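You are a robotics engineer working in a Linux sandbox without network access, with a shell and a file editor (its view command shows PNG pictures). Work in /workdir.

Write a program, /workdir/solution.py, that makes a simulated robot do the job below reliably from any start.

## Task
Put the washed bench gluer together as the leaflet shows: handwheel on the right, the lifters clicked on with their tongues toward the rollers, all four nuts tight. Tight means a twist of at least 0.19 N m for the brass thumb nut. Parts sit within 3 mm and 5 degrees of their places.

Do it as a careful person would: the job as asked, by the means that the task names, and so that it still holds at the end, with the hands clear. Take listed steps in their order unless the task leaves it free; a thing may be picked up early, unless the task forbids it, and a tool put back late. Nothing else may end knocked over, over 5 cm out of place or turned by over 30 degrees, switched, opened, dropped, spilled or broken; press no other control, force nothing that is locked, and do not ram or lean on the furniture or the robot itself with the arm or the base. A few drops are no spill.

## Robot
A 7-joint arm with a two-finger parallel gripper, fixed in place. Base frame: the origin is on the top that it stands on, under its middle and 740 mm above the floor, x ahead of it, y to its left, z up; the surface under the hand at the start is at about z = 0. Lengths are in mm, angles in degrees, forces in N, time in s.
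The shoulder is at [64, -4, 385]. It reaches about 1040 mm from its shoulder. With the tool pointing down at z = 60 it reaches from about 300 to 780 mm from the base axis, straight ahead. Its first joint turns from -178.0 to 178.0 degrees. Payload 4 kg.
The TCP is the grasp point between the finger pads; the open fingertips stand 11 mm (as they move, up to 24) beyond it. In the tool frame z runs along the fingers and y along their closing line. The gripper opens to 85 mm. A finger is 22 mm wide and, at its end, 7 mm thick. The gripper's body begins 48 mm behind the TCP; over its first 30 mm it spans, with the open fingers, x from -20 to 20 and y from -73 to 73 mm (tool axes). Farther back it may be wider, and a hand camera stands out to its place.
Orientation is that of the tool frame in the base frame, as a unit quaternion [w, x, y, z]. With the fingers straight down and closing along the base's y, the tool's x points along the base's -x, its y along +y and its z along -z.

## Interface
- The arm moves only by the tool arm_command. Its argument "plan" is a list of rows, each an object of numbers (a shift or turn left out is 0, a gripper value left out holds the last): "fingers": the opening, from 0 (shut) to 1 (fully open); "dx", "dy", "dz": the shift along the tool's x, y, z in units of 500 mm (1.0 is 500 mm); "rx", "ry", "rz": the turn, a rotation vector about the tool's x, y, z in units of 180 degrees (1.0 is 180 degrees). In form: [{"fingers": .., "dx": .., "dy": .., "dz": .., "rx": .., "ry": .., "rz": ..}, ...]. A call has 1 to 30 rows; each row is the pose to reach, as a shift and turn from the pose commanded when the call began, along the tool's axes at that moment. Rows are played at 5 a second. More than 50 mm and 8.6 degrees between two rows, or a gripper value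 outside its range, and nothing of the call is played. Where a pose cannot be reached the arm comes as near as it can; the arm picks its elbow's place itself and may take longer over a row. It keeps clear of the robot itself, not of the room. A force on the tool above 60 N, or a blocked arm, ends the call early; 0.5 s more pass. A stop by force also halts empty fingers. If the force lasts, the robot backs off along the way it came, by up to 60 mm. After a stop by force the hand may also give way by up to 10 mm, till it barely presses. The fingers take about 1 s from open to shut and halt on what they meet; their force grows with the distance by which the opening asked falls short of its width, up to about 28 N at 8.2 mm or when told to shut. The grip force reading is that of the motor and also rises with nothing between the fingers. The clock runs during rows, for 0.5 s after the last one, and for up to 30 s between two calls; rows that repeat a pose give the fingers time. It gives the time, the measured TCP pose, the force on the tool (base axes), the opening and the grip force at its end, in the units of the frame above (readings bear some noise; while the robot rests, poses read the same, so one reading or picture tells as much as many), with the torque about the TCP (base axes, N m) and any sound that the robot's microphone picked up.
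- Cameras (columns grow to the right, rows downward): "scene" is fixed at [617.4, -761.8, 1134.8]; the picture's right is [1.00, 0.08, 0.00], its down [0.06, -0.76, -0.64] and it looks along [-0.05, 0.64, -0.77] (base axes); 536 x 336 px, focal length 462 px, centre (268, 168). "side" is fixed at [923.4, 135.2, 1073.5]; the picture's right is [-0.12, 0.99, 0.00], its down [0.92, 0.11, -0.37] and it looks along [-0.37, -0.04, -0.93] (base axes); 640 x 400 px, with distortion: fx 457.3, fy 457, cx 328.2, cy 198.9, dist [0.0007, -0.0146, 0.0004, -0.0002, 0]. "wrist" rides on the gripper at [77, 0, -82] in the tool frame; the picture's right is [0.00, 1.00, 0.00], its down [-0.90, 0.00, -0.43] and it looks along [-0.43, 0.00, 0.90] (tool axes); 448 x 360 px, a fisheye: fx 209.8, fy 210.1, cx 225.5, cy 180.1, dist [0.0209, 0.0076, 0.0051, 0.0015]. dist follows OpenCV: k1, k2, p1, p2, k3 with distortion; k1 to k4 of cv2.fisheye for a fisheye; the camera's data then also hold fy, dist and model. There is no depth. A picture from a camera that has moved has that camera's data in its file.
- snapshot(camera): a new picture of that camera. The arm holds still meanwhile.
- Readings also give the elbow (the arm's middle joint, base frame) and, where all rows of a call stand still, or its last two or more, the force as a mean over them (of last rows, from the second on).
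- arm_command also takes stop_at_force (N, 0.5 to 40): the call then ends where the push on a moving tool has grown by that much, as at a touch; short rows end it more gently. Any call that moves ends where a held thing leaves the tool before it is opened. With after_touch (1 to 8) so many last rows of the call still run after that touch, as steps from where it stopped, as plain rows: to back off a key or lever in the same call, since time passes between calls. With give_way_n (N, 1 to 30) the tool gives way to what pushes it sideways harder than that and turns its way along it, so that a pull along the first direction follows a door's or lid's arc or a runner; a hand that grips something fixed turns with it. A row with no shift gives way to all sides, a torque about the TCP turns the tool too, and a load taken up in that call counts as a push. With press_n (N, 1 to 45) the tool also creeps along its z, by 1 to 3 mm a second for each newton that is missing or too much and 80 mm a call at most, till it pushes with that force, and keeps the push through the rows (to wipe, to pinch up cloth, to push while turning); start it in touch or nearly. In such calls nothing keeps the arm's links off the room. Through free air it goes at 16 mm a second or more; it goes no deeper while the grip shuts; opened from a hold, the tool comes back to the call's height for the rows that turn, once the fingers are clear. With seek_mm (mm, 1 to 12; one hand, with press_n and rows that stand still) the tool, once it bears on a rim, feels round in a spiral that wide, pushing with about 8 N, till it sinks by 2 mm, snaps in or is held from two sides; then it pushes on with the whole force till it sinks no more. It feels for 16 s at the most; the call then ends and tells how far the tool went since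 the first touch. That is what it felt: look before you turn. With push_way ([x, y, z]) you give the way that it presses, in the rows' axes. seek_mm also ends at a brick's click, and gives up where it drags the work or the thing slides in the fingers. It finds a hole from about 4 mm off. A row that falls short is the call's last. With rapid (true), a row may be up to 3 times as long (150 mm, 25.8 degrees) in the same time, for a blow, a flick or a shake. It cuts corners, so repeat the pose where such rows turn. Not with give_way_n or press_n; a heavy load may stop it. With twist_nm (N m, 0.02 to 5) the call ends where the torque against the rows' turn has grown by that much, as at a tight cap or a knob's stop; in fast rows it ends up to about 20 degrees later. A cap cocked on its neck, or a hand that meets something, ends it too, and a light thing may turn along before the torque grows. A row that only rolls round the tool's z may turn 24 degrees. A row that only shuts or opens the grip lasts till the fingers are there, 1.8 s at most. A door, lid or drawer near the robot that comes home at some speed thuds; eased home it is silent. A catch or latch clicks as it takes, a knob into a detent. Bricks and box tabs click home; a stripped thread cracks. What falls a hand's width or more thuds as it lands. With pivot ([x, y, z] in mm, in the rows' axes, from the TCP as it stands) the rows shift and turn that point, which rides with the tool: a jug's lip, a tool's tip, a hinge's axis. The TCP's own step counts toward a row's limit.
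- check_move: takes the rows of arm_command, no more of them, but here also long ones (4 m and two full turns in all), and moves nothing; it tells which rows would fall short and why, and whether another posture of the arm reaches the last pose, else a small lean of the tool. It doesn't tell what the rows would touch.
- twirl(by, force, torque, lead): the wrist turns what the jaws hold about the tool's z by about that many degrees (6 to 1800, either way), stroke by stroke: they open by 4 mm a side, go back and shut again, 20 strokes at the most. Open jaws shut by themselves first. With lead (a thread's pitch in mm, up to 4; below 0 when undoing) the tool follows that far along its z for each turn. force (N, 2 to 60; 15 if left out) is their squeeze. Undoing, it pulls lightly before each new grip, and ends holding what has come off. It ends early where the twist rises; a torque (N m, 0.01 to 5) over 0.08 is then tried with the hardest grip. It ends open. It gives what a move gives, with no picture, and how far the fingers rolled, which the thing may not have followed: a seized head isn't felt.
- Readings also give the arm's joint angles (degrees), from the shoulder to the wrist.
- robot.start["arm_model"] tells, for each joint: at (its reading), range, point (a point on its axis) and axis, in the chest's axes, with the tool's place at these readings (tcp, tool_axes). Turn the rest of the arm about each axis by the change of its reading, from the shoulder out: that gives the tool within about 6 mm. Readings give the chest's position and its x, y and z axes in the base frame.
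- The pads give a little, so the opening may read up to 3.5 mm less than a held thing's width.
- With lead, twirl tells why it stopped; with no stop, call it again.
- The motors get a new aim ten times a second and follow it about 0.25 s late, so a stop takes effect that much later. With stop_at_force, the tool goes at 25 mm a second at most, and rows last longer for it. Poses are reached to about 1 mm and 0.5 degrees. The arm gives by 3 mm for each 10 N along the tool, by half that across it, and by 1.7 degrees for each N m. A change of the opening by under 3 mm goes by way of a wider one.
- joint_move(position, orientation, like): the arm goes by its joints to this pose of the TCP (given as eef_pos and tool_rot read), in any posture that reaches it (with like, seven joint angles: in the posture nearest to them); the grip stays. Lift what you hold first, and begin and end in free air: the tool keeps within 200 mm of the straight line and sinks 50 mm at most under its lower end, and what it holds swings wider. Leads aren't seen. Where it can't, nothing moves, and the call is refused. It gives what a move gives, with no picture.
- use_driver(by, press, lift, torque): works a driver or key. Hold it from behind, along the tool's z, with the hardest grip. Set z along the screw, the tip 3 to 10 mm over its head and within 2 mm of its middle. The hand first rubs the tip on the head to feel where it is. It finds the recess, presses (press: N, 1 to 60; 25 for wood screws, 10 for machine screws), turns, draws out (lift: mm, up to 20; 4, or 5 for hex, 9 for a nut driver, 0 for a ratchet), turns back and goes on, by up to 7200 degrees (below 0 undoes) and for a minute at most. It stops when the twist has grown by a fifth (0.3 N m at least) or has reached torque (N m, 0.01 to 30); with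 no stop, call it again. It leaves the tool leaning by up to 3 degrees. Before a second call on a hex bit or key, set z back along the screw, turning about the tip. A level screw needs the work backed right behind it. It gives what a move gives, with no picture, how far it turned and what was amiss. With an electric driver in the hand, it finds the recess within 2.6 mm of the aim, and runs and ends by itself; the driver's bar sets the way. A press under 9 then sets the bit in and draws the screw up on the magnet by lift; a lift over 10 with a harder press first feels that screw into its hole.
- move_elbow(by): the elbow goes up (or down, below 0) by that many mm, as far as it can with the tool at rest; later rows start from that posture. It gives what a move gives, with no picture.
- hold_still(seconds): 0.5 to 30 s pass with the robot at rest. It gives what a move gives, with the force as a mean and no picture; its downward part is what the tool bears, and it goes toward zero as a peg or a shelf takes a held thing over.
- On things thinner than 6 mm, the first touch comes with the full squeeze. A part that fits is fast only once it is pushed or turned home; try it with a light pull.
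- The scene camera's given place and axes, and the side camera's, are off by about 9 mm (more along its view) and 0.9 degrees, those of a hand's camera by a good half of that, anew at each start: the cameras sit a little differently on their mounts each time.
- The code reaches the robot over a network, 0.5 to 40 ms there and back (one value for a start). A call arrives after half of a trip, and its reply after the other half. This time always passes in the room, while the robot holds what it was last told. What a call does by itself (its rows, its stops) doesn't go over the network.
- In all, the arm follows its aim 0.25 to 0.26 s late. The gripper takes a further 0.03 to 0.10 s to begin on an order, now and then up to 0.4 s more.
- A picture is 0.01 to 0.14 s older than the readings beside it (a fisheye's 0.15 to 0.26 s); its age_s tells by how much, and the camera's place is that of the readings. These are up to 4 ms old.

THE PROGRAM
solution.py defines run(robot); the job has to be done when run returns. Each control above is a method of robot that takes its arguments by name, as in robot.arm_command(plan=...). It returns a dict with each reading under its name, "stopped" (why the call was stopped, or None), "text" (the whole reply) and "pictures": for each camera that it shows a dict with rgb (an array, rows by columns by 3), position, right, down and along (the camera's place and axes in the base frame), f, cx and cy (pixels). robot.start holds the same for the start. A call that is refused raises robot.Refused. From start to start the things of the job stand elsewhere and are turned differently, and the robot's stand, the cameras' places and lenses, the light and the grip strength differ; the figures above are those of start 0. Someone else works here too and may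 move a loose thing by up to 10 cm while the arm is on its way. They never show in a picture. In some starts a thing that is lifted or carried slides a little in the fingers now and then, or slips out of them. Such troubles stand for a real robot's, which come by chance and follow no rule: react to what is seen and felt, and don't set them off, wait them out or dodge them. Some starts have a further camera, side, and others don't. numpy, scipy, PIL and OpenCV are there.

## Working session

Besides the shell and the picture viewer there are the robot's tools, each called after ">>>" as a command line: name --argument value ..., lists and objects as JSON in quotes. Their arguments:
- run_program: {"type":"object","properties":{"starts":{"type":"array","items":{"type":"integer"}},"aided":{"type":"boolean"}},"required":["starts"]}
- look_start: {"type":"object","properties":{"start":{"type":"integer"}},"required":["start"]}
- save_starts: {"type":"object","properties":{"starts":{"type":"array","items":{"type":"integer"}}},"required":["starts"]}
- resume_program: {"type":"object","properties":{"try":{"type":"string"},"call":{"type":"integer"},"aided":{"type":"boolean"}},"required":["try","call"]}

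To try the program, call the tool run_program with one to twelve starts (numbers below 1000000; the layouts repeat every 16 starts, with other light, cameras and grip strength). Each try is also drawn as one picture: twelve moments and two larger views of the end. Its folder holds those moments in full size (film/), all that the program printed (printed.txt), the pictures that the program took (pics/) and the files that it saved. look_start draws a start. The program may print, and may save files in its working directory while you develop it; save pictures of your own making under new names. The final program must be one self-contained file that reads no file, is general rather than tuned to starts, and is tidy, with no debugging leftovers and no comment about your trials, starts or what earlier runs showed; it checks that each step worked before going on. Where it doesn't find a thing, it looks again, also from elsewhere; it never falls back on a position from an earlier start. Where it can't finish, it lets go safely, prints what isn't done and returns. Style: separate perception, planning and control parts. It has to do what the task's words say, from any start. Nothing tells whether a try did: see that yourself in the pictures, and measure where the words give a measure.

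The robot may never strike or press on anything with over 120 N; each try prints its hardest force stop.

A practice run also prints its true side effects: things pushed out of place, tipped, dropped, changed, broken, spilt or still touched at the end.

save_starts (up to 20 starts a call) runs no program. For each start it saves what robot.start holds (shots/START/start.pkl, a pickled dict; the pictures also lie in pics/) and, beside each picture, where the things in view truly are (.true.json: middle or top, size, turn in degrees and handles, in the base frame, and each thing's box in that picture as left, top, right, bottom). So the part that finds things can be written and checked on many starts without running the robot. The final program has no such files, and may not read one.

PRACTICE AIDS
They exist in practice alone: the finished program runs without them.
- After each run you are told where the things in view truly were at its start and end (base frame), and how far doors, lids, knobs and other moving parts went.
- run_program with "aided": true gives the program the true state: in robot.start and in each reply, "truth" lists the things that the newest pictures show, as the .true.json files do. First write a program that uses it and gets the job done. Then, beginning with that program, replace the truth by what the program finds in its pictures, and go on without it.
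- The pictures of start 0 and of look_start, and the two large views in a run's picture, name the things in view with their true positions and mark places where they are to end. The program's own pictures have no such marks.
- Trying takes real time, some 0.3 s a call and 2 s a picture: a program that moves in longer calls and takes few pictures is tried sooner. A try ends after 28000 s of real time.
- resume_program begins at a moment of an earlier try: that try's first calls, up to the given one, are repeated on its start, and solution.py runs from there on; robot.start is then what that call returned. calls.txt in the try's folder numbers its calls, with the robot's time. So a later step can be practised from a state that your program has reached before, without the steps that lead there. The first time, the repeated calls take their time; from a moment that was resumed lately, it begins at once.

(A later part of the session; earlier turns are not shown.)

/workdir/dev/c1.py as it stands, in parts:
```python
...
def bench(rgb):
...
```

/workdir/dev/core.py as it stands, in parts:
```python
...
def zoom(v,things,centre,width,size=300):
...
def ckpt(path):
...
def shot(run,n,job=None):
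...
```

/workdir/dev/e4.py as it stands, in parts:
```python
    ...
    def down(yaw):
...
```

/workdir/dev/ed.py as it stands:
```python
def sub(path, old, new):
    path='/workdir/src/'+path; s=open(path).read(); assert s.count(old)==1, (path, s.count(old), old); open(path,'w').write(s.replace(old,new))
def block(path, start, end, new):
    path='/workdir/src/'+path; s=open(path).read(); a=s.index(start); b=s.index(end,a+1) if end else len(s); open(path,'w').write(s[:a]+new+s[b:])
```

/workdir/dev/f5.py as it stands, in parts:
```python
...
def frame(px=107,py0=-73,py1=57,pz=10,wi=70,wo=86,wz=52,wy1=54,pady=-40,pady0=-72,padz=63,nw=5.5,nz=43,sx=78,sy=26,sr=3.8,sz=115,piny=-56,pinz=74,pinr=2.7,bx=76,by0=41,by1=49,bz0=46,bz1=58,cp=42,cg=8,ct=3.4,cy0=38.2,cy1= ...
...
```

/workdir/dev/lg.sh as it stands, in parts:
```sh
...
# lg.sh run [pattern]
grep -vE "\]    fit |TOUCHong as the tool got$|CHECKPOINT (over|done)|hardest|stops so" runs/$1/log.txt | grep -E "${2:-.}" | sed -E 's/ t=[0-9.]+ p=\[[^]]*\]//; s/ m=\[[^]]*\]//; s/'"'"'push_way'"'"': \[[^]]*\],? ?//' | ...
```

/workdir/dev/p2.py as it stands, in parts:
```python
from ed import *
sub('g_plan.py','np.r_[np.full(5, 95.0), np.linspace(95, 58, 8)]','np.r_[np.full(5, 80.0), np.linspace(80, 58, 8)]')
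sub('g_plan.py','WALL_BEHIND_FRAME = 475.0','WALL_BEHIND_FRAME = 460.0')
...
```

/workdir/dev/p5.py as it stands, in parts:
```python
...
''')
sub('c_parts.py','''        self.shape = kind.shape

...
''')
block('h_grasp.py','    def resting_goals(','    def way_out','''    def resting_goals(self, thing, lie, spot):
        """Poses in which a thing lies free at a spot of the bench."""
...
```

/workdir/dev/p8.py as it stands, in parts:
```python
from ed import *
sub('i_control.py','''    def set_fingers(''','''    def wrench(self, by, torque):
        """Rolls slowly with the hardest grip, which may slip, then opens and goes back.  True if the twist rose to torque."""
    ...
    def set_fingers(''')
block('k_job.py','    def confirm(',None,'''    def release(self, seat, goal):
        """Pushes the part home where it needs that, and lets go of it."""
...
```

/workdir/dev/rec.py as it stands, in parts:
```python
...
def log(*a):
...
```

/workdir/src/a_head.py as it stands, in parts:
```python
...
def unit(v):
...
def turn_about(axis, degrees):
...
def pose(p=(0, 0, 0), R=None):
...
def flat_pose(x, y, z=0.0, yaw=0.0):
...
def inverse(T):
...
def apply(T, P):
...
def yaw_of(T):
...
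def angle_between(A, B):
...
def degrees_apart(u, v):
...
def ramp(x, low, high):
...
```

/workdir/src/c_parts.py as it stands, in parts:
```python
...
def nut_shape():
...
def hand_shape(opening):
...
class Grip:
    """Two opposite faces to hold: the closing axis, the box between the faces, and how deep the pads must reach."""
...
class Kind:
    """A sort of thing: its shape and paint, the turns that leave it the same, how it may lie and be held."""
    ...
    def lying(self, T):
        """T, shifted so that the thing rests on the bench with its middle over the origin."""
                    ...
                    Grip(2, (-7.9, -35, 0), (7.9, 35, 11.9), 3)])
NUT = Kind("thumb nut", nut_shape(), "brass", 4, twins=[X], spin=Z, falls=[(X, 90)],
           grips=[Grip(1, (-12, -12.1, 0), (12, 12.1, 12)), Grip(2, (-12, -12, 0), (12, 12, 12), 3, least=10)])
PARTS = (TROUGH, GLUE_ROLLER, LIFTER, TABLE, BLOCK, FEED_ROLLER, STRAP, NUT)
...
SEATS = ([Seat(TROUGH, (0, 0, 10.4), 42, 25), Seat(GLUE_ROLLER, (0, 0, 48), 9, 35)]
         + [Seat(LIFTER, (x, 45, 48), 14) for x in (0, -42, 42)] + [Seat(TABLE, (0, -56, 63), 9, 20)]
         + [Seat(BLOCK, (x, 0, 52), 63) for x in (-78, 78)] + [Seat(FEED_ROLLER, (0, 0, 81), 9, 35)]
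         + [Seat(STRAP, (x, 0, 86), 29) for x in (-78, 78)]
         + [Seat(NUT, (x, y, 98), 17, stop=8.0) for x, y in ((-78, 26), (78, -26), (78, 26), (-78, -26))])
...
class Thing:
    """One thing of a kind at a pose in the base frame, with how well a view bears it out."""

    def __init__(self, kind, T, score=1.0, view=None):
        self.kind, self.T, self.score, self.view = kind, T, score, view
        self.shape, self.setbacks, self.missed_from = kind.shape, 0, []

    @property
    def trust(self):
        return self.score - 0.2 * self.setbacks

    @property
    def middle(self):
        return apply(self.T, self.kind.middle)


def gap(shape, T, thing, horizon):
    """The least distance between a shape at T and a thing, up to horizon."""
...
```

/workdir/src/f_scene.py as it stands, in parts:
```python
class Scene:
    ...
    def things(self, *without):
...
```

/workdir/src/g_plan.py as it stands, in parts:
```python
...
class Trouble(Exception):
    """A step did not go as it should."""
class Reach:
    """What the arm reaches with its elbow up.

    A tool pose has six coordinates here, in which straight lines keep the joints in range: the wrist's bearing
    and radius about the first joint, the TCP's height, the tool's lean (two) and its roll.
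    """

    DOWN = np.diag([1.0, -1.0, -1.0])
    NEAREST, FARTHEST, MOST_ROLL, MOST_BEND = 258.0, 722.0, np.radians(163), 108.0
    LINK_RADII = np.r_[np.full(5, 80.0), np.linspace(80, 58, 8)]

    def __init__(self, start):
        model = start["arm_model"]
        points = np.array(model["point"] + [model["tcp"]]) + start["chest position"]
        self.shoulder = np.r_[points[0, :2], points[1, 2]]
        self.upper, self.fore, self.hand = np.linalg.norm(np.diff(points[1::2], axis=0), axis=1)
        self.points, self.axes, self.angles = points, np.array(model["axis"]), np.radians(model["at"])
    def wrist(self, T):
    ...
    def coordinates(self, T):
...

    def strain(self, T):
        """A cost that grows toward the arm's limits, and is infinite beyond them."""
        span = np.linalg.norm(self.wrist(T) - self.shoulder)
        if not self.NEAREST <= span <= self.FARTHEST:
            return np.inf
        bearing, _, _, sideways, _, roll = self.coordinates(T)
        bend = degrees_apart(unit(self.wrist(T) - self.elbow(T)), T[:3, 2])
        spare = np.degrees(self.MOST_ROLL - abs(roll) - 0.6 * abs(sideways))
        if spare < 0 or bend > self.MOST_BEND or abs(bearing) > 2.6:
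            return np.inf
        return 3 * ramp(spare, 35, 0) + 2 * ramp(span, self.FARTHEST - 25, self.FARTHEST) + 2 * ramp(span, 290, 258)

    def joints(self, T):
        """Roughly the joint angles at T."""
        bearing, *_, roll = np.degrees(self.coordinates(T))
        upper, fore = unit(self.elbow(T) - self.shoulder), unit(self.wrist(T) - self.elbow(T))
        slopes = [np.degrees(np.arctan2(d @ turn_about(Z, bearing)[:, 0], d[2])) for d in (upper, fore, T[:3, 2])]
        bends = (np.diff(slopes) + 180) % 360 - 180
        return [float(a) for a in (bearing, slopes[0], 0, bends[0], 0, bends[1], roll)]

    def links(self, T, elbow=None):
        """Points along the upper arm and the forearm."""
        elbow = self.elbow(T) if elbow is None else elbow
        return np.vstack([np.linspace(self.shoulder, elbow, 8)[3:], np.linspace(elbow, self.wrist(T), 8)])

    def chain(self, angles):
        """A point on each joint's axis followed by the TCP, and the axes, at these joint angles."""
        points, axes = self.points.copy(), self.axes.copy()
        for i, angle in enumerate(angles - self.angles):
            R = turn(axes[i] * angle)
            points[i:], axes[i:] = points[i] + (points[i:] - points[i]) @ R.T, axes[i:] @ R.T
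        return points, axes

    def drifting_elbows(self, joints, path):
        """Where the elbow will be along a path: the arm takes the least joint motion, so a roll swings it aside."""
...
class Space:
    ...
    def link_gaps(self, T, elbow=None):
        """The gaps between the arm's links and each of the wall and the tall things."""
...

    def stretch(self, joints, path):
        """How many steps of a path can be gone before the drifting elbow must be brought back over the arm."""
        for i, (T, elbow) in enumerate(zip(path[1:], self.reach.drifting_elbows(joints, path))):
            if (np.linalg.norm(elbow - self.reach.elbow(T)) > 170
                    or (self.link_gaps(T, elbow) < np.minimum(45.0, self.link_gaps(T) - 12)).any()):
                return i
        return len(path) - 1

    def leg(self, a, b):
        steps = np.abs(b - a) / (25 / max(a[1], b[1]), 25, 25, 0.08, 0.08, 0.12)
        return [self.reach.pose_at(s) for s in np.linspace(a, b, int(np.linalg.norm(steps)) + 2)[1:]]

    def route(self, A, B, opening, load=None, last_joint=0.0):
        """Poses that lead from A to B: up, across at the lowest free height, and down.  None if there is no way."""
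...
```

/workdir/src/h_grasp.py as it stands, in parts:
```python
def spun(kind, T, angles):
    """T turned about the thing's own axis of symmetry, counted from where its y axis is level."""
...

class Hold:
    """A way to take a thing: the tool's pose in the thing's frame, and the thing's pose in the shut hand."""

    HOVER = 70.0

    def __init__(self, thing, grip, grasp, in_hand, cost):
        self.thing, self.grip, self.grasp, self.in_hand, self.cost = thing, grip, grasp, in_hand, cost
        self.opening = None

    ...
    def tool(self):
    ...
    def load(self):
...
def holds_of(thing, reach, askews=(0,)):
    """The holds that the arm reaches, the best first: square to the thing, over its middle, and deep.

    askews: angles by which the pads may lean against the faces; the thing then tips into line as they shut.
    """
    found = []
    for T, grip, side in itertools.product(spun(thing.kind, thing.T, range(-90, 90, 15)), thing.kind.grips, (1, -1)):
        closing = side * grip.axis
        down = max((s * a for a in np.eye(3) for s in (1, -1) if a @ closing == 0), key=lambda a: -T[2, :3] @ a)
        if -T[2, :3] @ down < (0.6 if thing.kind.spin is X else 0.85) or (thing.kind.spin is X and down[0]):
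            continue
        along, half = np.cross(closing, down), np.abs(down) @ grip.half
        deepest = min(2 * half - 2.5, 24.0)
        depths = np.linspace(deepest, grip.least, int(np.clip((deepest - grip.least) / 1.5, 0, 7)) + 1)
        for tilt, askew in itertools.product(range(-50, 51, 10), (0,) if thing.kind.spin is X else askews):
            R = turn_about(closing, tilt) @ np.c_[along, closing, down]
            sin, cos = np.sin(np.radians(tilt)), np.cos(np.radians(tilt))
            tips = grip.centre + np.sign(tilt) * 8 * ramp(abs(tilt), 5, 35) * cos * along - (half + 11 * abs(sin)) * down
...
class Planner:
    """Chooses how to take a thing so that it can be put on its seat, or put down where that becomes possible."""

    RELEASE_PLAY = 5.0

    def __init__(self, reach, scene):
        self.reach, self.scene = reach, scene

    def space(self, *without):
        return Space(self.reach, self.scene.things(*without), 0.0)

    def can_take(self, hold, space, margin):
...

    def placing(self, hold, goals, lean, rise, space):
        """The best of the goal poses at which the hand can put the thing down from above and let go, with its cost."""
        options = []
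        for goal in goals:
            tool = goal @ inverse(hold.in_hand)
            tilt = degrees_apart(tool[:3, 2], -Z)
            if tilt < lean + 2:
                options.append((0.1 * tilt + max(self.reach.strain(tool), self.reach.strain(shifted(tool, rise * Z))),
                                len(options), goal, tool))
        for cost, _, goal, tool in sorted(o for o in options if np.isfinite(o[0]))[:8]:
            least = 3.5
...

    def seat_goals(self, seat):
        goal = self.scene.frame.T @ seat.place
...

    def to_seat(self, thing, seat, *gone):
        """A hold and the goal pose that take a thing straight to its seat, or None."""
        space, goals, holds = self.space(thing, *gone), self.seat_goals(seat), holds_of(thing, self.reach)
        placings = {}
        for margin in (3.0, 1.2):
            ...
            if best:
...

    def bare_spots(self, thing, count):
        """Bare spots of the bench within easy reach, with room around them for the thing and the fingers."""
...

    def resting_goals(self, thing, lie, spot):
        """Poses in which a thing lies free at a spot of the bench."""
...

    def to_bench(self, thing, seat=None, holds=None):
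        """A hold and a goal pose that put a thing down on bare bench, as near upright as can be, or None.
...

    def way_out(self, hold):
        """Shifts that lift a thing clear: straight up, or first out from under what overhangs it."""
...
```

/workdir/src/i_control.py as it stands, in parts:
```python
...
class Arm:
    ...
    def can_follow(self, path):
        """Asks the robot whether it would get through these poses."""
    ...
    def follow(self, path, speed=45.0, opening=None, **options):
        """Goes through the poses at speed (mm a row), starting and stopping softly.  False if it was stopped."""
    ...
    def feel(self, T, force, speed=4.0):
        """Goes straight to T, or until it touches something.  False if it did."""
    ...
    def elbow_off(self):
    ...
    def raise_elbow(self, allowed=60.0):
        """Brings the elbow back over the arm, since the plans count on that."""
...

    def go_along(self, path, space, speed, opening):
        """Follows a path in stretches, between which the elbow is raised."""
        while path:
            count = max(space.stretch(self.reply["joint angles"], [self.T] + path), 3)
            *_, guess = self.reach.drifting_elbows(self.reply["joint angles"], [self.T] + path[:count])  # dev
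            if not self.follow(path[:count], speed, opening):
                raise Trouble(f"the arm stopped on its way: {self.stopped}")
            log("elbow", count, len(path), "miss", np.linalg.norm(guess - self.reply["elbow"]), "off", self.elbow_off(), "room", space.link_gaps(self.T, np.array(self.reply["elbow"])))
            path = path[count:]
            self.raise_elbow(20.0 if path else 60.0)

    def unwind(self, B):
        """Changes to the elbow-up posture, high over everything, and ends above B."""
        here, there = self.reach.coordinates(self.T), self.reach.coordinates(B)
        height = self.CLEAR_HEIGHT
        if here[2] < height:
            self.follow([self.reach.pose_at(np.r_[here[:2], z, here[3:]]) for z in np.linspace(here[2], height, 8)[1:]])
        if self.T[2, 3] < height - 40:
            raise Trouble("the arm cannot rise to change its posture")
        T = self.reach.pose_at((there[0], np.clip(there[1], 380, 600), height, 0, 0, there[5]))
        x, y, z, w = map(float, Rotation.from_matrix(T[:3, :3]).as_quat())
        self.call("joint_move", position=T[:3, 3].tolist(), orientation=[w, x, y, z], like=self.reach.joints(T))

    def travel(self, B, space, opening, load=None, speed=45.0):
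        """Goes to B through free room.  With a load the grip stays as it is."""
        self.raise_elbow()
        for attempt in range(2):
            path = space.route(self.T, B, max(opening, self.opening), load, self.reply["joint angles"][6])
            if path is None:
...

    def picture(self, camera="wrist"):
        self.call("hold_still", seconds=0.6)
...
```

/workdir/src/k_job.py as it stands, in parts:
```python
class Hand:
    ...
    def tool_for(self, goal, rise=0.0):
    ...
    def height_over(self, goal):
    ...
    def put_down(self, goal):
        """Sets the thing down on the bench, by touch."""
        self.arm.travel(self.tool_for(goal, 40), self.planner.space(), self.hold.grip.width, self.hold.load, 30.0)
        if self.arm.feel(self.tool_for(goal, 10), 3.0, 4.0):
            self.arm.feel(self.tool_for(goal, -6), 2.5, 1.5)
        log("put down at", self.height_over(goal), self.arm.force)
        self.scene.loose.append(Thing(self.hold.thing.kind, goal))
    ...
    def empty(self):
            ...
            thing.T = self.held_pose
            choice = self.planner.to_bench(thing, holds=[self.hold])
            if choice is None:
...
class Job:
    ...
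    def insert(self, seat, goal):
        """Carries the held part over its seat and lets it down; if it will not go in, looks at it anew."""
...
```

View /workdir/v/a.png

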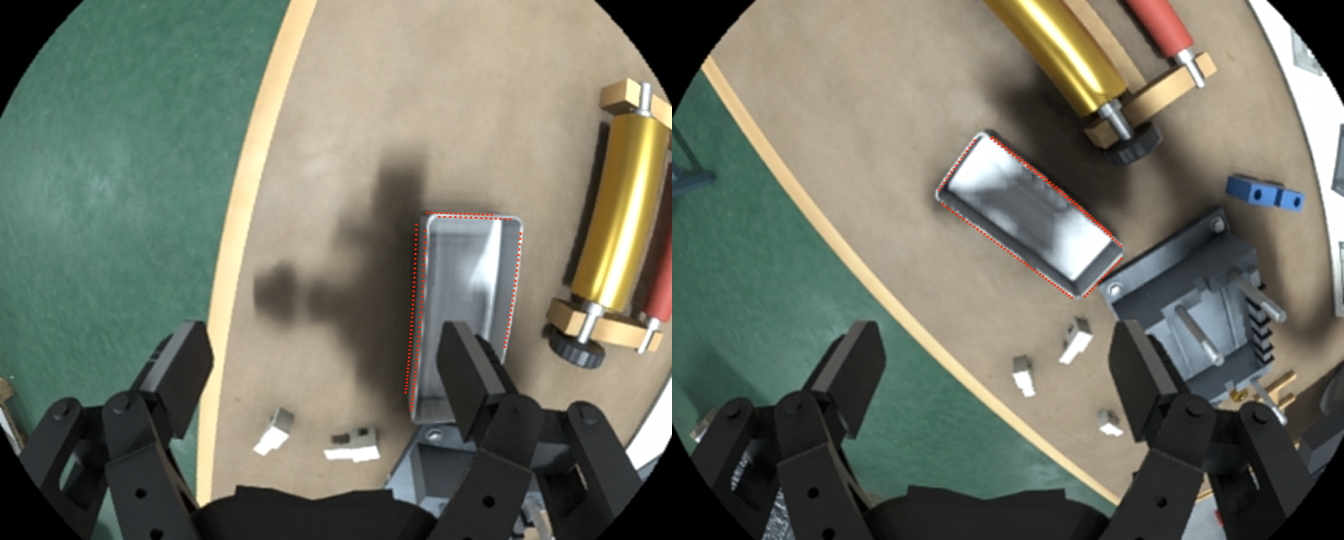

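```bash
cd /workdir/dev; cat > t22.py <<'EOF'
from core import *
run='030_start7'
job,_=ckpt(run+'/c_*done13.pkl'); F=job.scene.frame.T
ims=[]
for n,c in ((713,(401,314,12)),(820,(376.7,178.8,9.7)),(828,None),(832,None),(843,(528,268,104)),(851,(528,268,104)),(856,(528,268,104)),(927,(455,121,111))):
    v=shot(run,n,job); c=c or apply(v.tool,(0,0,20)); ims.append(zoom(v,[],np.array(c),60,330))
cv2.imwrite('/workdir/v/a.png',np.vstack([np.hstack(ims[:4]),np.hstack(ims[4:])])[...,::-1])
EOF
python t22.py; awk -F'[][]' '$2>=818 && $2<=845' ../runs/030_start7/log.txt | grep -v "elbow" | sed -E 's/ t=[0-9.]+//; s/ m=\[[^]]*\]//' | cut -c1-200
```

```text
[820] hover thumb nut [376.73 178.76   9.7 ] moved 3.29 4.89 score 0.85
[825] grip 24.3 24.2 off [ 0.16 -0.75  1.12] force 22.6
[828]    fit 0.93 [ 0.26  0.   -0.  ] -0.0
[828]    fit 0.93 [-0.07  0.    0.43] -1.27
[828] held 0.93 w 24.3 force [ 0.  -0.1 -1. ]
[832]    fit 0.7 [0.78 0.   0.  ] -0.0
[832]    fit 0.75 [-0.76 -0.    2.14] -0.5
[832] held 0.7 w 24.3 force [-0.1  0.3 -1. ]
[833] CHECKPOINT over13
[837] down [-0.03  0.65  3.77] []
[843] confirm 0.89 rise 0.15 1.03
```

View /workdir/v/a.png

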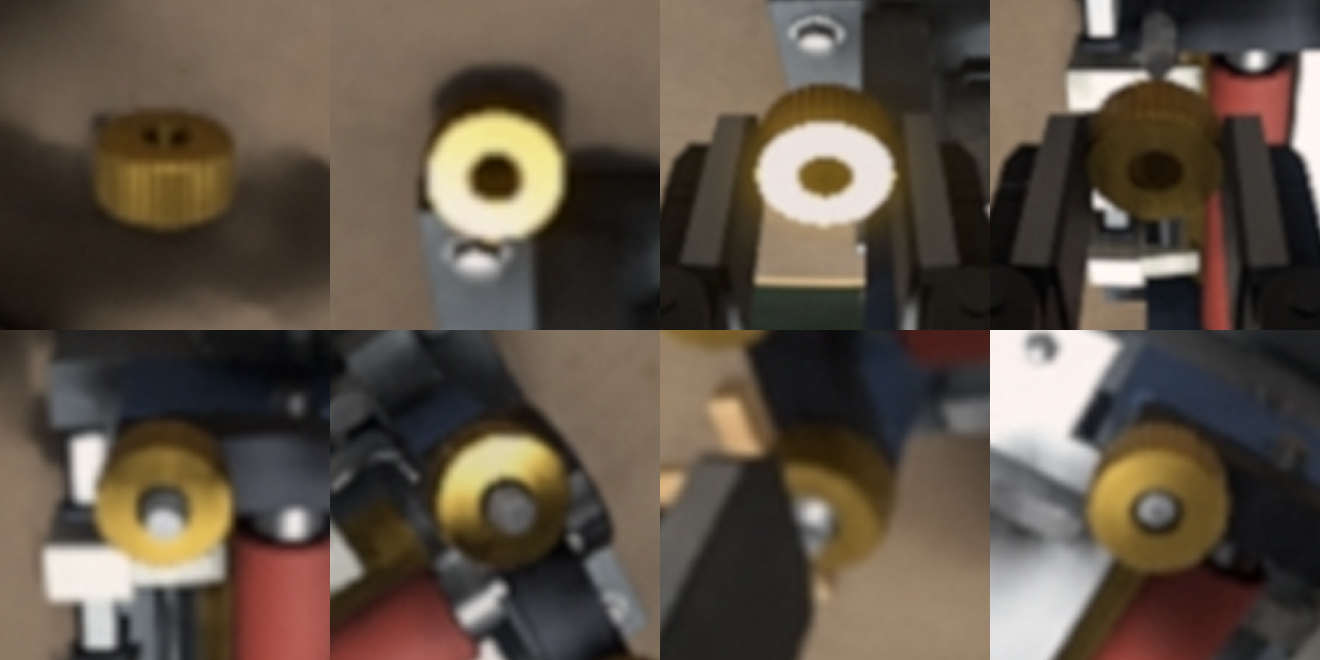

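```bash
cd /workdir; cp -r src src_030; cat > /tmp/p.py <<'EOF'
import sys; sys.path.insert(0,'/workdir/dev')
from ed import *
sub('g_plan.py','NEAREST, FARTHEST, MOST_ROLL, MOST_BEND = 258.0, 722.0, np.radians(163), 108.0','NEAREST, FARTHEST = 258.0, 722.0\n    MOST_SWING, LEAST_BEND, MOST_BEND, MOST_ROLL = 85.0, 16.0, 108.0, 163.0')
block('g_plan.py','    def strain(self, T):','    def links(self','''    def joints(self, T):
        """Roughly the joint angles at T."""
        bearing, *_, roll = np.degrees(self.coordinates(T))
        elbow, outward = self.elbow(T), turn_about(Z, bearing)
        upper, fore = (np.degrees(np.arctan2(d @ outward[:, 0], d[2])) for d in (elbow - self.shoulder, self.wrist(T) - elbow))
        R = (outward @ turn_about(Y, fore)).T @ T[:3, :3]
        swing, bend, twist = np.degrees([np.arctan2(R[1, 2], R[0, 2]), np.arccos(np.clip(R[2, 2], -1, 1)), np.arctan2(R[2, 1], -R[2, 0])])
        return np.array([bearing, upper, 0, (fore - upper) % 360, -swing, bend, roll + (-twist - roll) % 360 - 180])

    def strain(self, T):
        """A cost that grows toward the arm's limits and toward a straight wrist, and is infinite beyond them."""
        span = np.linalg.norm(self.wrist(T) - self.shoulder)
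        if not self.NEAREST <= span <= self.FARTHEST:
            return np.inf
        bearing, _, _, _, swing, bend, roll = np.abs(self.joints(T))
        if bearing > 150 or swing > self.MOST_SWING or not self.LEAST_BEND < bend < self.MOST_BEND or roll > self.MOST_ROLL:
            return np.inf
        return (3 * ramp(self.MOST_ROLL - roll, 35, 0) + 3 * ramp(bend - self.LEAST_BEND, 10, 0) + ramp(self.MOST_SWING - swing, 35, 0)
                + 2 * ramp(self.FARTHEST - span, 25, 0) + 2 * ramp(span - self.NEAREST, 32, 0))

''')
block('g_plan.py','    def stretch(self','    def leg(','''    def stretch(self, joints, path):
        """How many steps of a path can be gone before the drifting elbow must be brought back over the arm."""
        for i, (T, elbow) in enumerate(zip(path[1:], self.reach.drifting_elbows(joints, path))):
            most_off, margin = (170.0, 45.0) if i >= 3 else (np.inf, 12.0)
            if (np.linalg.norm(elbow - self.reach.elbow(T)) > most_off
                    or (self.link_gaps(T, elbow) < np.minimum(margin, self.link_gaps(T) - 12)).any()):
                return i
        return len(path) - 1

''')
block('i_control.py','    def go_along(self','    def unwind(','''    def go_along(self, path, space, speed, opening):
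        """Follows a path in stretches, between which the elbow is raised.  False if the elbow would not keep clear."""
        while path:
            count = space.stretch(self.reply["joint angles"], [self.T] + path)
            if not count and self.elbow_off() > 20.0:
                self.raise_elbow(20.0)
                count = space.stretch(self.reply["joint angles"], [self.T] + path)
            if not count and self.elbow_off() > 45.0 or self.elbow_off() > self.ELBOW_ASTRAY:
                return False
            count = max(count, 1)
            *_, guess = self.reach.drifting_elbows(self.reply["joint angles"], [self.T] + path[:count])  # dev
            if not self.follow(path[:count], speed, opening):
                raise Trouble(f"the arm stopped on its way: {self.stopped}")
            log("elbow", count, len(path), "miss", np.linalg.norm(guess - self.reply["elbow"]), "off", self.elbow_off(), "room", space.link_gaps(self.T, np.array(self.reply["elbow"])), "q", np.round(self.reply["joint angles"]))
            path = path[count:]
            self.raise_elbow(20.0 if path else 60.0)
        return True

''')
sub('i_control.py','like=self.reach.joints(T))','like=self.reach.joints(T).tolist())')
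block('i_control.py','        for attempt in range(2):\n            path = space.route','    def picture(','''        for tries_left in (3, 2, 1, 0):
            path = space.route(self.T, B, max(opening, self.opening), load, self.reply["joint angles"][6])
            if path is None:
                raise Trouble("there is no free way for the hand")
            unwound = tries_left < 3 and self.elbow_off() < 60.0
            if self.can_follow(path):
                if self.go_along(path, space, speed, None if load else opening):
                    return
            elif unwound:
                break
            if tries_left:
                self.unwind(B)
        raise Trouble("the place is out of the arm's reach")

''')
# regrasp planner
sub('h_grasp.py','if -T[2, :3] @ down < (0.6 if thing.kind.spin is X else 0.85) or (thing.kind.spin is X and down[0]):','if -T[2, :3] @ down < 0.55 or (thing.kind.spin is X and down[0]):')
block('h_grasp.py','    def to_bench(self','    def way_out(','''    def suits(self, hold, lie):
        """Whether the hand would keep off the bench while it sets the thing down in this way of lying."""
        tools = rest_poses(hold.thing.kind, lie) @ inverse(hold.in_hand)
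        corners = hand_shape(hold.grip.width).corners
        return any(-T[2, 2] > np.cos(np.radians(self.MOST_LEAN)) and apply(T, corners)[:, 2].min() > 1.3 for T in tools)

    def to_bench(self, thing, seat=None, held=None):
        """A hold and a goal pose that put a thing down on bare bench, as near upright as can be, or None.

        With a seat, it prefers a place from which the thing can go straight there.
        """
        kind, space, spots = thing.kind, self.space(thing), self.bare_spots(thing, 6)
        can_take = functools.cache(lambda hold, margin: hold is held or self.can_take(hold, space, margin))

        def choices(lie, holds, margin):
            holds = list(itertools.islice((h for h in holds if self.suits(h, lie) and can_take(h, margin)), 24))
            for spot in spots * bool(holds):
                goals = self.resting_goals(thing, lie, spot)
                placings = ((hold, self.placing(hold, goals, self.MOST_LEAN, 45, space)[1]) for hold in holds)
                yield from itertools.islice((p for p in placings if p[1] is not None), 1)

        def rank(lie):
            return -round(lie[2, 2]), (rest_poses(kind, lie)[:, 2, :3] @ thing.T[2, :3]).max() > 0.9

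        for askews, margin in (((0,), 1.5), ((0, -8, 8, -16, 16, -25, 25), 0.6)):
            holds = [held] if held else holds_of(thing, self.reach, askews)
            for lie in sorted(kind.lies, key=rank):
                first = None
                for hold, goal in choices(lie, holds, margin):
                    if seat is None or lie is not kind.lies[0] or self.to_seat(Thing(kind, goal), seat, thing):
                        return hold, goal
                    first = first or (hold, goal)
                if first:
                    return first
        return None

''')
sub('h_grasp.py','''class Hold:''','''def rest_poses(kind, lie):
    """The poses that look like one way of lying on the bench."""
    T = kind.lying(lie)
    return np.array([U for twin in kind.twins for U in spun(kind, T @ twin, range(-180, 180, 15))])


class Hold:''')
sub('h_grasp.py','RELEASE_PLAY = 5.0','RELEASE_PLAY, MOST_LEAN = 5.0, 55.0')
sub('k_job.py','self.planner.to_bench(thing, holds=[self.hold])','self.planner.to_bench(thing, held=self.hold)')
sub('c_parts.py','''NUT = Kind("thumb nut", nut_shape(), "brass", 4, twins=[X], spin=Z, falls=[(X, 90)],''','''NUT = Kind("thumb nut", nut_shape(), "brass", 4, spin=Z, falls=[(X, 90), (X, 180)],''')
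EOF
python /tmp/p.py; cd dev; cat > t23.py <<'EOF'
from core import *
# wrist angles vs readings; regrasp chains
job,_=ckpt('030_start7/c_*done13.pkl'); R=job.arm.reach
for n in (828,860,903,916,734,713):
    s=pickle.load(open(f'/workdir/runs/030_start7/s_{n:04d}.pkl','rb'))['last']; w,x,y,z=s['tool_rot']; T=pose(s['eef_pos'],Rotation.from_quat([x,y,z,w]).as_matrix())
    print(np.round(s['joint angles']),R.joints(T).round())
for run in sys.argv[1:]:
    job,_=ckpt(run+'/c_*done1.pkl'); sc,pl=job.scene,job.planner
    for t in sc.things(): t.missed_from=[]
    for seat in (SEATS[2],SEATS[6],SEATS[9],SEATS[11]):
        kind=seat.kind; t0=[t for t in sc.loose if t.kind is kind][0]
        for li,lie in enumerate(kind.lies[1:]):
            t1=time.time(); t=Thing(kind,flat_pose(*t0.middle[:2],0,yaw_of(t0.T))@lie); sc.loose.remove(t0); sc.loose.append(t); chain=[]
            for _ in range(5):
                if pl.to_seat(t,seat): chain.append('SEAT'); break
                c=pl.to_bench(t,seat)
                if not c: chain.append('NONE'); break
                h,g=c; chain.append(f'{h.grip.width:.0f}:{degrees_apart(h.tool[:3,2],-Z):.0f}>{degrees_apart((g@inverse(h.in_hand))[:3,2],-Z):.0f}{g[2,:3].round()+0}'); t.T=g
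            print(run,kind.name,lie[2,:3].round()+0,*chain,round(time.time()-t1),flush=True); sc.loose.remove(t); sc.loose.append(t0)
EOF
timeout 560 python t23.py 030_start9 030_start7
```

```text
[ 43.  49. -11. 122.  68.  36.  16.] [ 52.  48.   0. 122.  60.  29.  22.]
[ 25.  68.   5.  57.   1.  25. -11.] [ 23.  68.   0.  57.  10.  25. -17.]
[ 40.  47.  -2. 101.   2.  32.  19.] [ 41.  47.   0. 101.  -0.  32.  21.]
[  23.   34.    8.  112.   -7.   36. -115.] [  17.   33.    0.  111.    0.   35. -122.]
[  45.   41.   10.  119.  -19.   21. -109.] [  38.   41.    0.  119.    0.   19. -128.]
[ 53.  47.  16. 104. -23.  33. -29.] [ 43.  46.   0. 103.  -0.  31. -49.]
030_start9 sheet lifter [-1.  0.  0.] 24:0>0[-1.  0.  0.] 24:10>10[-1.  0.  0.] 41:40>50[0. 0. 1.] SEAT 3
030_start9 sheet lifter [1. 0. 0.] 24:0>0[1. 0. 0.] 24:10>10[1. 0. 0.] 41:40>50[0. 0. 1.] SEAT 3
030_start9 sheet lifter [ 0.  0. -1.] 14:0>0[ 0.  0. -1.] 14:10>10[ 0.  0. -1.] 14:10>10[ 0.  0. -1.] 14:10>10[ 0.  0. -1.] 14:10>10[ 0.  0. -1.] 5
030_start9 sheet lifter [ 0. -1.  0.] 14:40>50[0. 0. 1.] SEAT 2
030_start9 bearing block [-1.  0.  0.] 70:10>10[-1.  0.  0.] 34:40>50[ 0. -1.  0.] 16:0>0[ 0. -1.  0.] 16:10>10[ 0. -1.  0.] 16:0>0[ 0. -1.  0.] 4
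030_start9 bearing block [ 0.  0. -1.] 16:0>0[ 0.  0. -1.] 16:40>50[ 0. -1.  0.] 16:10>10[ 0. -1.  0.] 16:0>0[ 0. -1.  0.] 16:10>10[ 0. -1.  0.] 3
030_start9 bearing block [0. 1. 0.] 16:0>0[0. 1. 0.] 16:40>50[0. 0. 1.] SEAT 2
030_start9 top strap [-1.  0.  0.] 70:10>10[-1.  0.  0.] 70:10>10[-1.  0.  0.] 70:10>10[-1.  0.  0.] 70:10>10[-1.  0.  0.] 70:10>10[-1.  0.  0.] 4
030_start9 thumb nut [0. 1. 0.] 24:10>10[1. 0. 0.] 24:10>10[1. 0. 0.] 24:10>10[1. 0. 0.] 24:10>10[1. 0. 0.] 24:10>10[1. 0. 0.] 12
030_start9 thumb nut [ 0.  0. -1.] 24:10>10[ 0.  0. -1.] 24:10>10[ 0.  0. -1.] 24:10>10[ 0.  0. -1.] 24:10>10[ 0.  0. -1.] 24:10>10[ 0.  0. -1.] 8
030_start7 sheet lifter [-1.  0.  0.] 24:0>0[-1.  0.  0.] 24:0>0[-1.  0.  0.] 24:10>10[-1.  0.  0.] 24:0>0[-1.  0.  0.] 24:10>10[-1.  0.  0.] 5
030_start7 sheet lifter [1. 0. 0.] 24:0>0[1. 0. 0.] 24:0>0[1. 0. 0.] 24:10>10[1. 0. 0.] 24:0>0[1. 0. 0.] 24:10>10[1. 0. 0.] 5
030_start7 sheet lifter [ 0.  0. -1.] 14:0>0[ 0.  0. -1.] 14:0>0[ 0.  0. -1.] 14:10>10[ 0.  0. -1.] 14:0>0[ 0.  0. -1.] 14:10>10[ 0.  0. -1.] 6
030_start7 sheet lifter [ 0. -1.  0.] 14:0>0[ 0. -1.  0.] 14:10>10[ 0. -1.  0.] 14:40>50[0. 0. 1.] 14:20>20[0. 0. 1.] SEAT 5
030_start7 bearing block [-1.  0.  0.] 34:40>50[ 0. -1.  0.] 16:50>40[0. 0. 1.] SEAT 3
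030_start7 bearing block [ 0.  0. -1.] 16:40>50[ 0. -1.  0.] 16:50>40[0. 0. 1.] SEAT 4
030_start7 bearing block [0. 1. 0.] 16:40>50[0. 0. 1.] 16:20>20[0. 0. 1.] SEAT 4
030_start7 top strap [-1.  0.  0.] 70:0>0[-1.  0.  0.] 70:10>10[-1.  0.  0.] 70:20>20[-1.  0.  0.] 70:20>20[-1.  0.  0.] 70:20>20[-1.  0.  0.] 4
030_start7 thumb nut [0. 1. 0.] 24:0>0[1. 0. 0.] 24:10>10[1. 0. 0.] 24:10>10[1. 0. 0.] 24:10>10[1. 0. 0.] 24:10>10[1. 0. 0.] 13
030_start7 thumb nut [ 0.  0. -1.] 24:0>0[ 0.  0. -1.] 24:0>0[ 0.  0. -1.] 24:0>0[ 0.  0. -1.] 24:0>0[ 0.  0. -1.] 24:0>0[ 0.  0. -1.] 13
```

```bash
cd /workdir; cat > /tmp/p.py <<'EOF'
import sys; sys.path.insert(0,'/workdir/dev')
from ed import *
block('h_grasp.py','    def resting_goals(self','    def way_out(','''    def suits(self, hold, lie):
        """Whether the hand would keep off the bench while it sets the thing down in this way of lying."""
        kind = hold.thing.kind
        goals = np.array(poses_like(kind, kind.lies[lie]))
        tools = (hold.eased(goal) @ inverse(hold.in_hand) for goal in goals[goals[:, 2, :3] @ hold.in_hand[2, :3] < 0.05])
        return any(degrees_apart(T[:3, 2], -Z) < self.MOST_LEAN and apply(T, hand_shape(hold.grip.width).corners)[:, 2].min() > 1.3
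                   for T in tools)

    def bench_placings(self, holds, lie, spot, space):
        """For each turn of a thing at a spot, the first of the holds that can set it down so; the handiest first."""
        kind, found = holds[0].thing.kind, []
        flat_disc = kind.spin is Z and abs(kind.lies[lie][2, 2]) > 0.5
        for yaw in (0,) if flat_disc else range(0, 360, 30):
            T = flat_pose(*spot[:2], 0, yaw) @ kind.lying(kind.lies[lie])
            if all(gap(kind.shape, T, t, 20.0) > 15 for t in space.things):
                goals = poses_like(kind, T)
                placings = ((*self.placing(hold, goals, self.MOST_LEAN, 45, space, hold.eased), hold) for hold in holds)
                found += itertools.islice(((c + h.cost, h, goal) for c, goal, h in placings if goal is not None), 1)
        return [option[1:] for option in sorted(found, key=lambda option: option[0])]

    def leads_on(self, thing, goal, lie, seat):
        """Whether a thing put down at goal could go on from there: to its seat, or to a better way of lying."""
        kind, space = thing.kind, self.space(thing)
        if lie == 0:
            return seat is None or self.to_seat(Thing(kind, goal), seat, thing) is not None
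        better = [i for i, T in enumerate(kind.lies) if T[2, 2] > kind.lies[lie][2, 2] + 0.5]
        return any(self.suits(h, i) and self.can_take(h, space, 1.5) for h in holds_of(Thing(kind, goal), self.reach) for i in better)

    def to_bench(self, thing, seat=None, held=None):
        """A hold and a goal pose that put a thing down on bare bench, as near upright as can be, or None."""
        kind, space, spots = thing.kind, self.space(thing), self.bare_spots(thing, 6)
        can_take = functools.cache(lambda hold, margin: hold is held or self.can_take(hold, space, margin))

        def rank(lie):
            return -round(kind.lies[lie][2, 2]), -max(T[2] @ (*thing.T[2, :3], 0) for T in poses_like(kind, kind.lies[lie]))

        for askews, margin in (((0,), 1.5), ((0, -8, 8, -16, 16, -25, 25), 0.6)):
            holds = [held] if held else holds_of(thing, self.reach, askews)
            for lie in sorted(range(len(kind.lies)), key=rank):
                fitting = list(itertools.islice((h for h in holds if self.suits(h, lie) and can_take(h, margin)), 24))
                choices = (choice for spot in spots if fitting
                           for choice in self.bench_placings(fitting, lie, spot, space)[:12 if lie else 3])
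                first = None
                for hold, goal in itertools.islice(choices, 24):
                    if self.leads_on(thing, goal, lie, seat):
                        return hold, goal
                    first = first or (hold, goal)
                if first:
                    return first
        return None

''')
block('h_grasp.py','def rest_poses(','class Hold:','''def poses_like(kind, T):
    """The poses in which a thing looks and fits as it does at T."""
    return [U for twin in kind.twins for U in spun(kind, T @ twin, range(-180, 180, 15))]


''')
block('h_grasp.py','    def seat_goals(','    def to_seat(','')
sub('h_grasp.py','space, goals, holds = self.space(thing, *gone), self.seat_goals(seat), holds_of(thing, self.reach)\n        placings = {}',
 'space, holds = self.space(thing, *gone), holds_of(thing, self.reach)\n        goals, placings = poses_like(seat.kind, self.scene.frame.T @ seat.place), {}')
sub('h_grasp.py','def placing(self, hold, goals, lean, rise, space):','def placing(self, hold, goals, lean, rise, space, release_at=lambda goal: goal):')
sub('h_grasp.py','''        for goal in goals:
            tool = goal @ inverse(hold.in_hand)
''','''        for goal in (T for T in goals if T[2, :3] @ hold.in_hand[2, :3] < 0.05):
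            tool = release_at(goal) @ inverse(hold.in_hand)
''')
sub('h_grasp.py','''    @property
    def load(self):''','''    def eased(self, goal):
        """A pose on the bench, tipped on its edge so that the tool leans less; let go there, the thing settles at goal."""
        pointing = goal[:3, :3] @ self.in_hand[2, :3]
        if self.thing.kind.spin is X or degrees_apart(pointing, -Z) < 35:
            return goal
        ahead, middle = unit(pointing * (1, 1, 0)), apply(goal, self.thing.kind.middle)
        feet = apply(goal, self.thing.shape.corners)
        edge = max(feet[feet[:, 2] < feet[:, 2].min() + 0.6], key=lambda p: p @ ahead)
        by = min(np.degrees(np.arctan2((edge - middle) @ ahead, middle[2])) - 18, degrees_apart(pointing, -Z) - 35)
        return pose(edge, turn_about(np.cross(Z, ahead), np.clip(by, 0, 35))) @ pose(-edge) @ goal

    @property
    def load(self):''')
sub('c_parts.py','grips=[Grip(1, (-12, -12.1, 0), (12, 12.1, 12)), ','grips=[Grip(1, (-12, -12.1, 0), (12, 12.1, 12), 0, (0, -3.5, 3.5)), ')
block('k_job.py','        self.arm.travel(self.tool_for(goal, 40)','        log("put down','''        release = self.hold.eased(goal)
        self.arm.travel(self.tool_for(release, 40), self.planner.space(), self.hold.grip.width, self.hold.load, 30.0)
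        if self.arm.feel(self.tool_for(release, 10), 3.0, 4.0):
            self.arm.feel(self.tool_for(release, -6), 2.5, 1.5)
''')
sub('k_job.py','log("put down at", self.height_over(goal), self.arm.force)','log("put down at", self.height_over(release), self.arm.force, "eased", angle_between(goal, release), goal[2, :3])')
EOF
python /tmp/p.py; cd dev; sed -i 's/(g@inverse(h.in_hand))/(h.eased(g)@inverse(h.in_hand))/; s/^for n in (828.*/for n in ():/' t23.py; timeout 560 python t23.py 030_start9 & timeout 560 python t23.py 030_start7 > /tmp/o; wait; cat /tmp/o
```

```text
030_start9 sheet lifter [-1.  0.  0.] 41:30>48[0. 0. 1.] SEAT 2
030_start9 sheet lifter [1. 0. 0.] 24:0>0[1. 0. 0.] 41:30>48[0. 0. 1.] SEAT 3
030_start9 sheet lifter [ 0.  0. -1.] 41:20>35[-1.  0.  0.] 41:30>48[0. 0. 1.] SEAT 3
030_start9 sheet lifter [ 0. -1.  0.] 14:10>45[0. 0. 1.] SEAT 3
030_start9 bearing block [-1.  0.  0.] 34:10>10[-1.  0.  0.] 70:30>53[0. 0. 1.] SEAT 2
030_start9 bearing block [ 0.  0. -1.] 70:20>35[1. 0. 0.] 70:30>53[0. 0. 1.] SEAT 3
030_start9 bearing block [0. 1. 0.] 16:10>45[0. 0. 1.] SEAT 2
030_start9 top strap [-1.  0.  0.] 70:10>45[ 0.  0. -1.] SEAT 2
030_start9 thumb nut [0. 1. 0.] 24:10>45[0. 0. 1.] SEAT 4
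030_start9 thumb nut [ 0.  0. -1.] 24:30>52[1. 0. 0.] 24:18>45[0. 0. 1.] SEAT 17
030_start7 sheet lifter [-1.  0.  0.] 24:0>0[-1.  0.  0.] 24:10>10[-1.  0.  0.] 41:40>38[0. 0. 1.] SEAT 4
030_start7 sheet lifter [1. 0. 0.] 24:0>0[1. 0. 0.] 41:30>48[0. 0. 1.] SEAT 2
030_start7 sheet lifter [ 0.  0. -1.] 41:20>35[1. 0. 0.] 41:40>38[0. 0. 1.] SEAT 3
030_start7 sheet lifter [ 0. -1.  0.] 14:10>45[0. 0. 1.] SEAT 2
030_start7 bearing block [-1.  0.  0.] 34:10>10[-1.  0.  0.] 70:50>35[0. 0. 1.] 16:10>10[0. 0. 1.] SEAT 7
030_start7 bearing block [ 0.  0. -1.] 70:10>45[-1.  0.  0.] 70:50>35[0. 0. 1.] 16:10>10[0. 0. 1.] SEAT 5
030_start7 bearing block [0. 1. 0.] 16:10>45[0. 0. 1.] SEAT 2
030_start7 top strap [-1.  0.  0.] 70:10>45[ 0.  0. -1.] SEAT 1
030_start7 thumb nut [0. 1. 0.] 24:18>45[0. 0. 1.] SEAT 3
030_start7 thumb nut [ 0.  0. -1.] 24:40>42[-1.  0.  0.] 24:18>45[0. 0. 1.] SEAT 13
```

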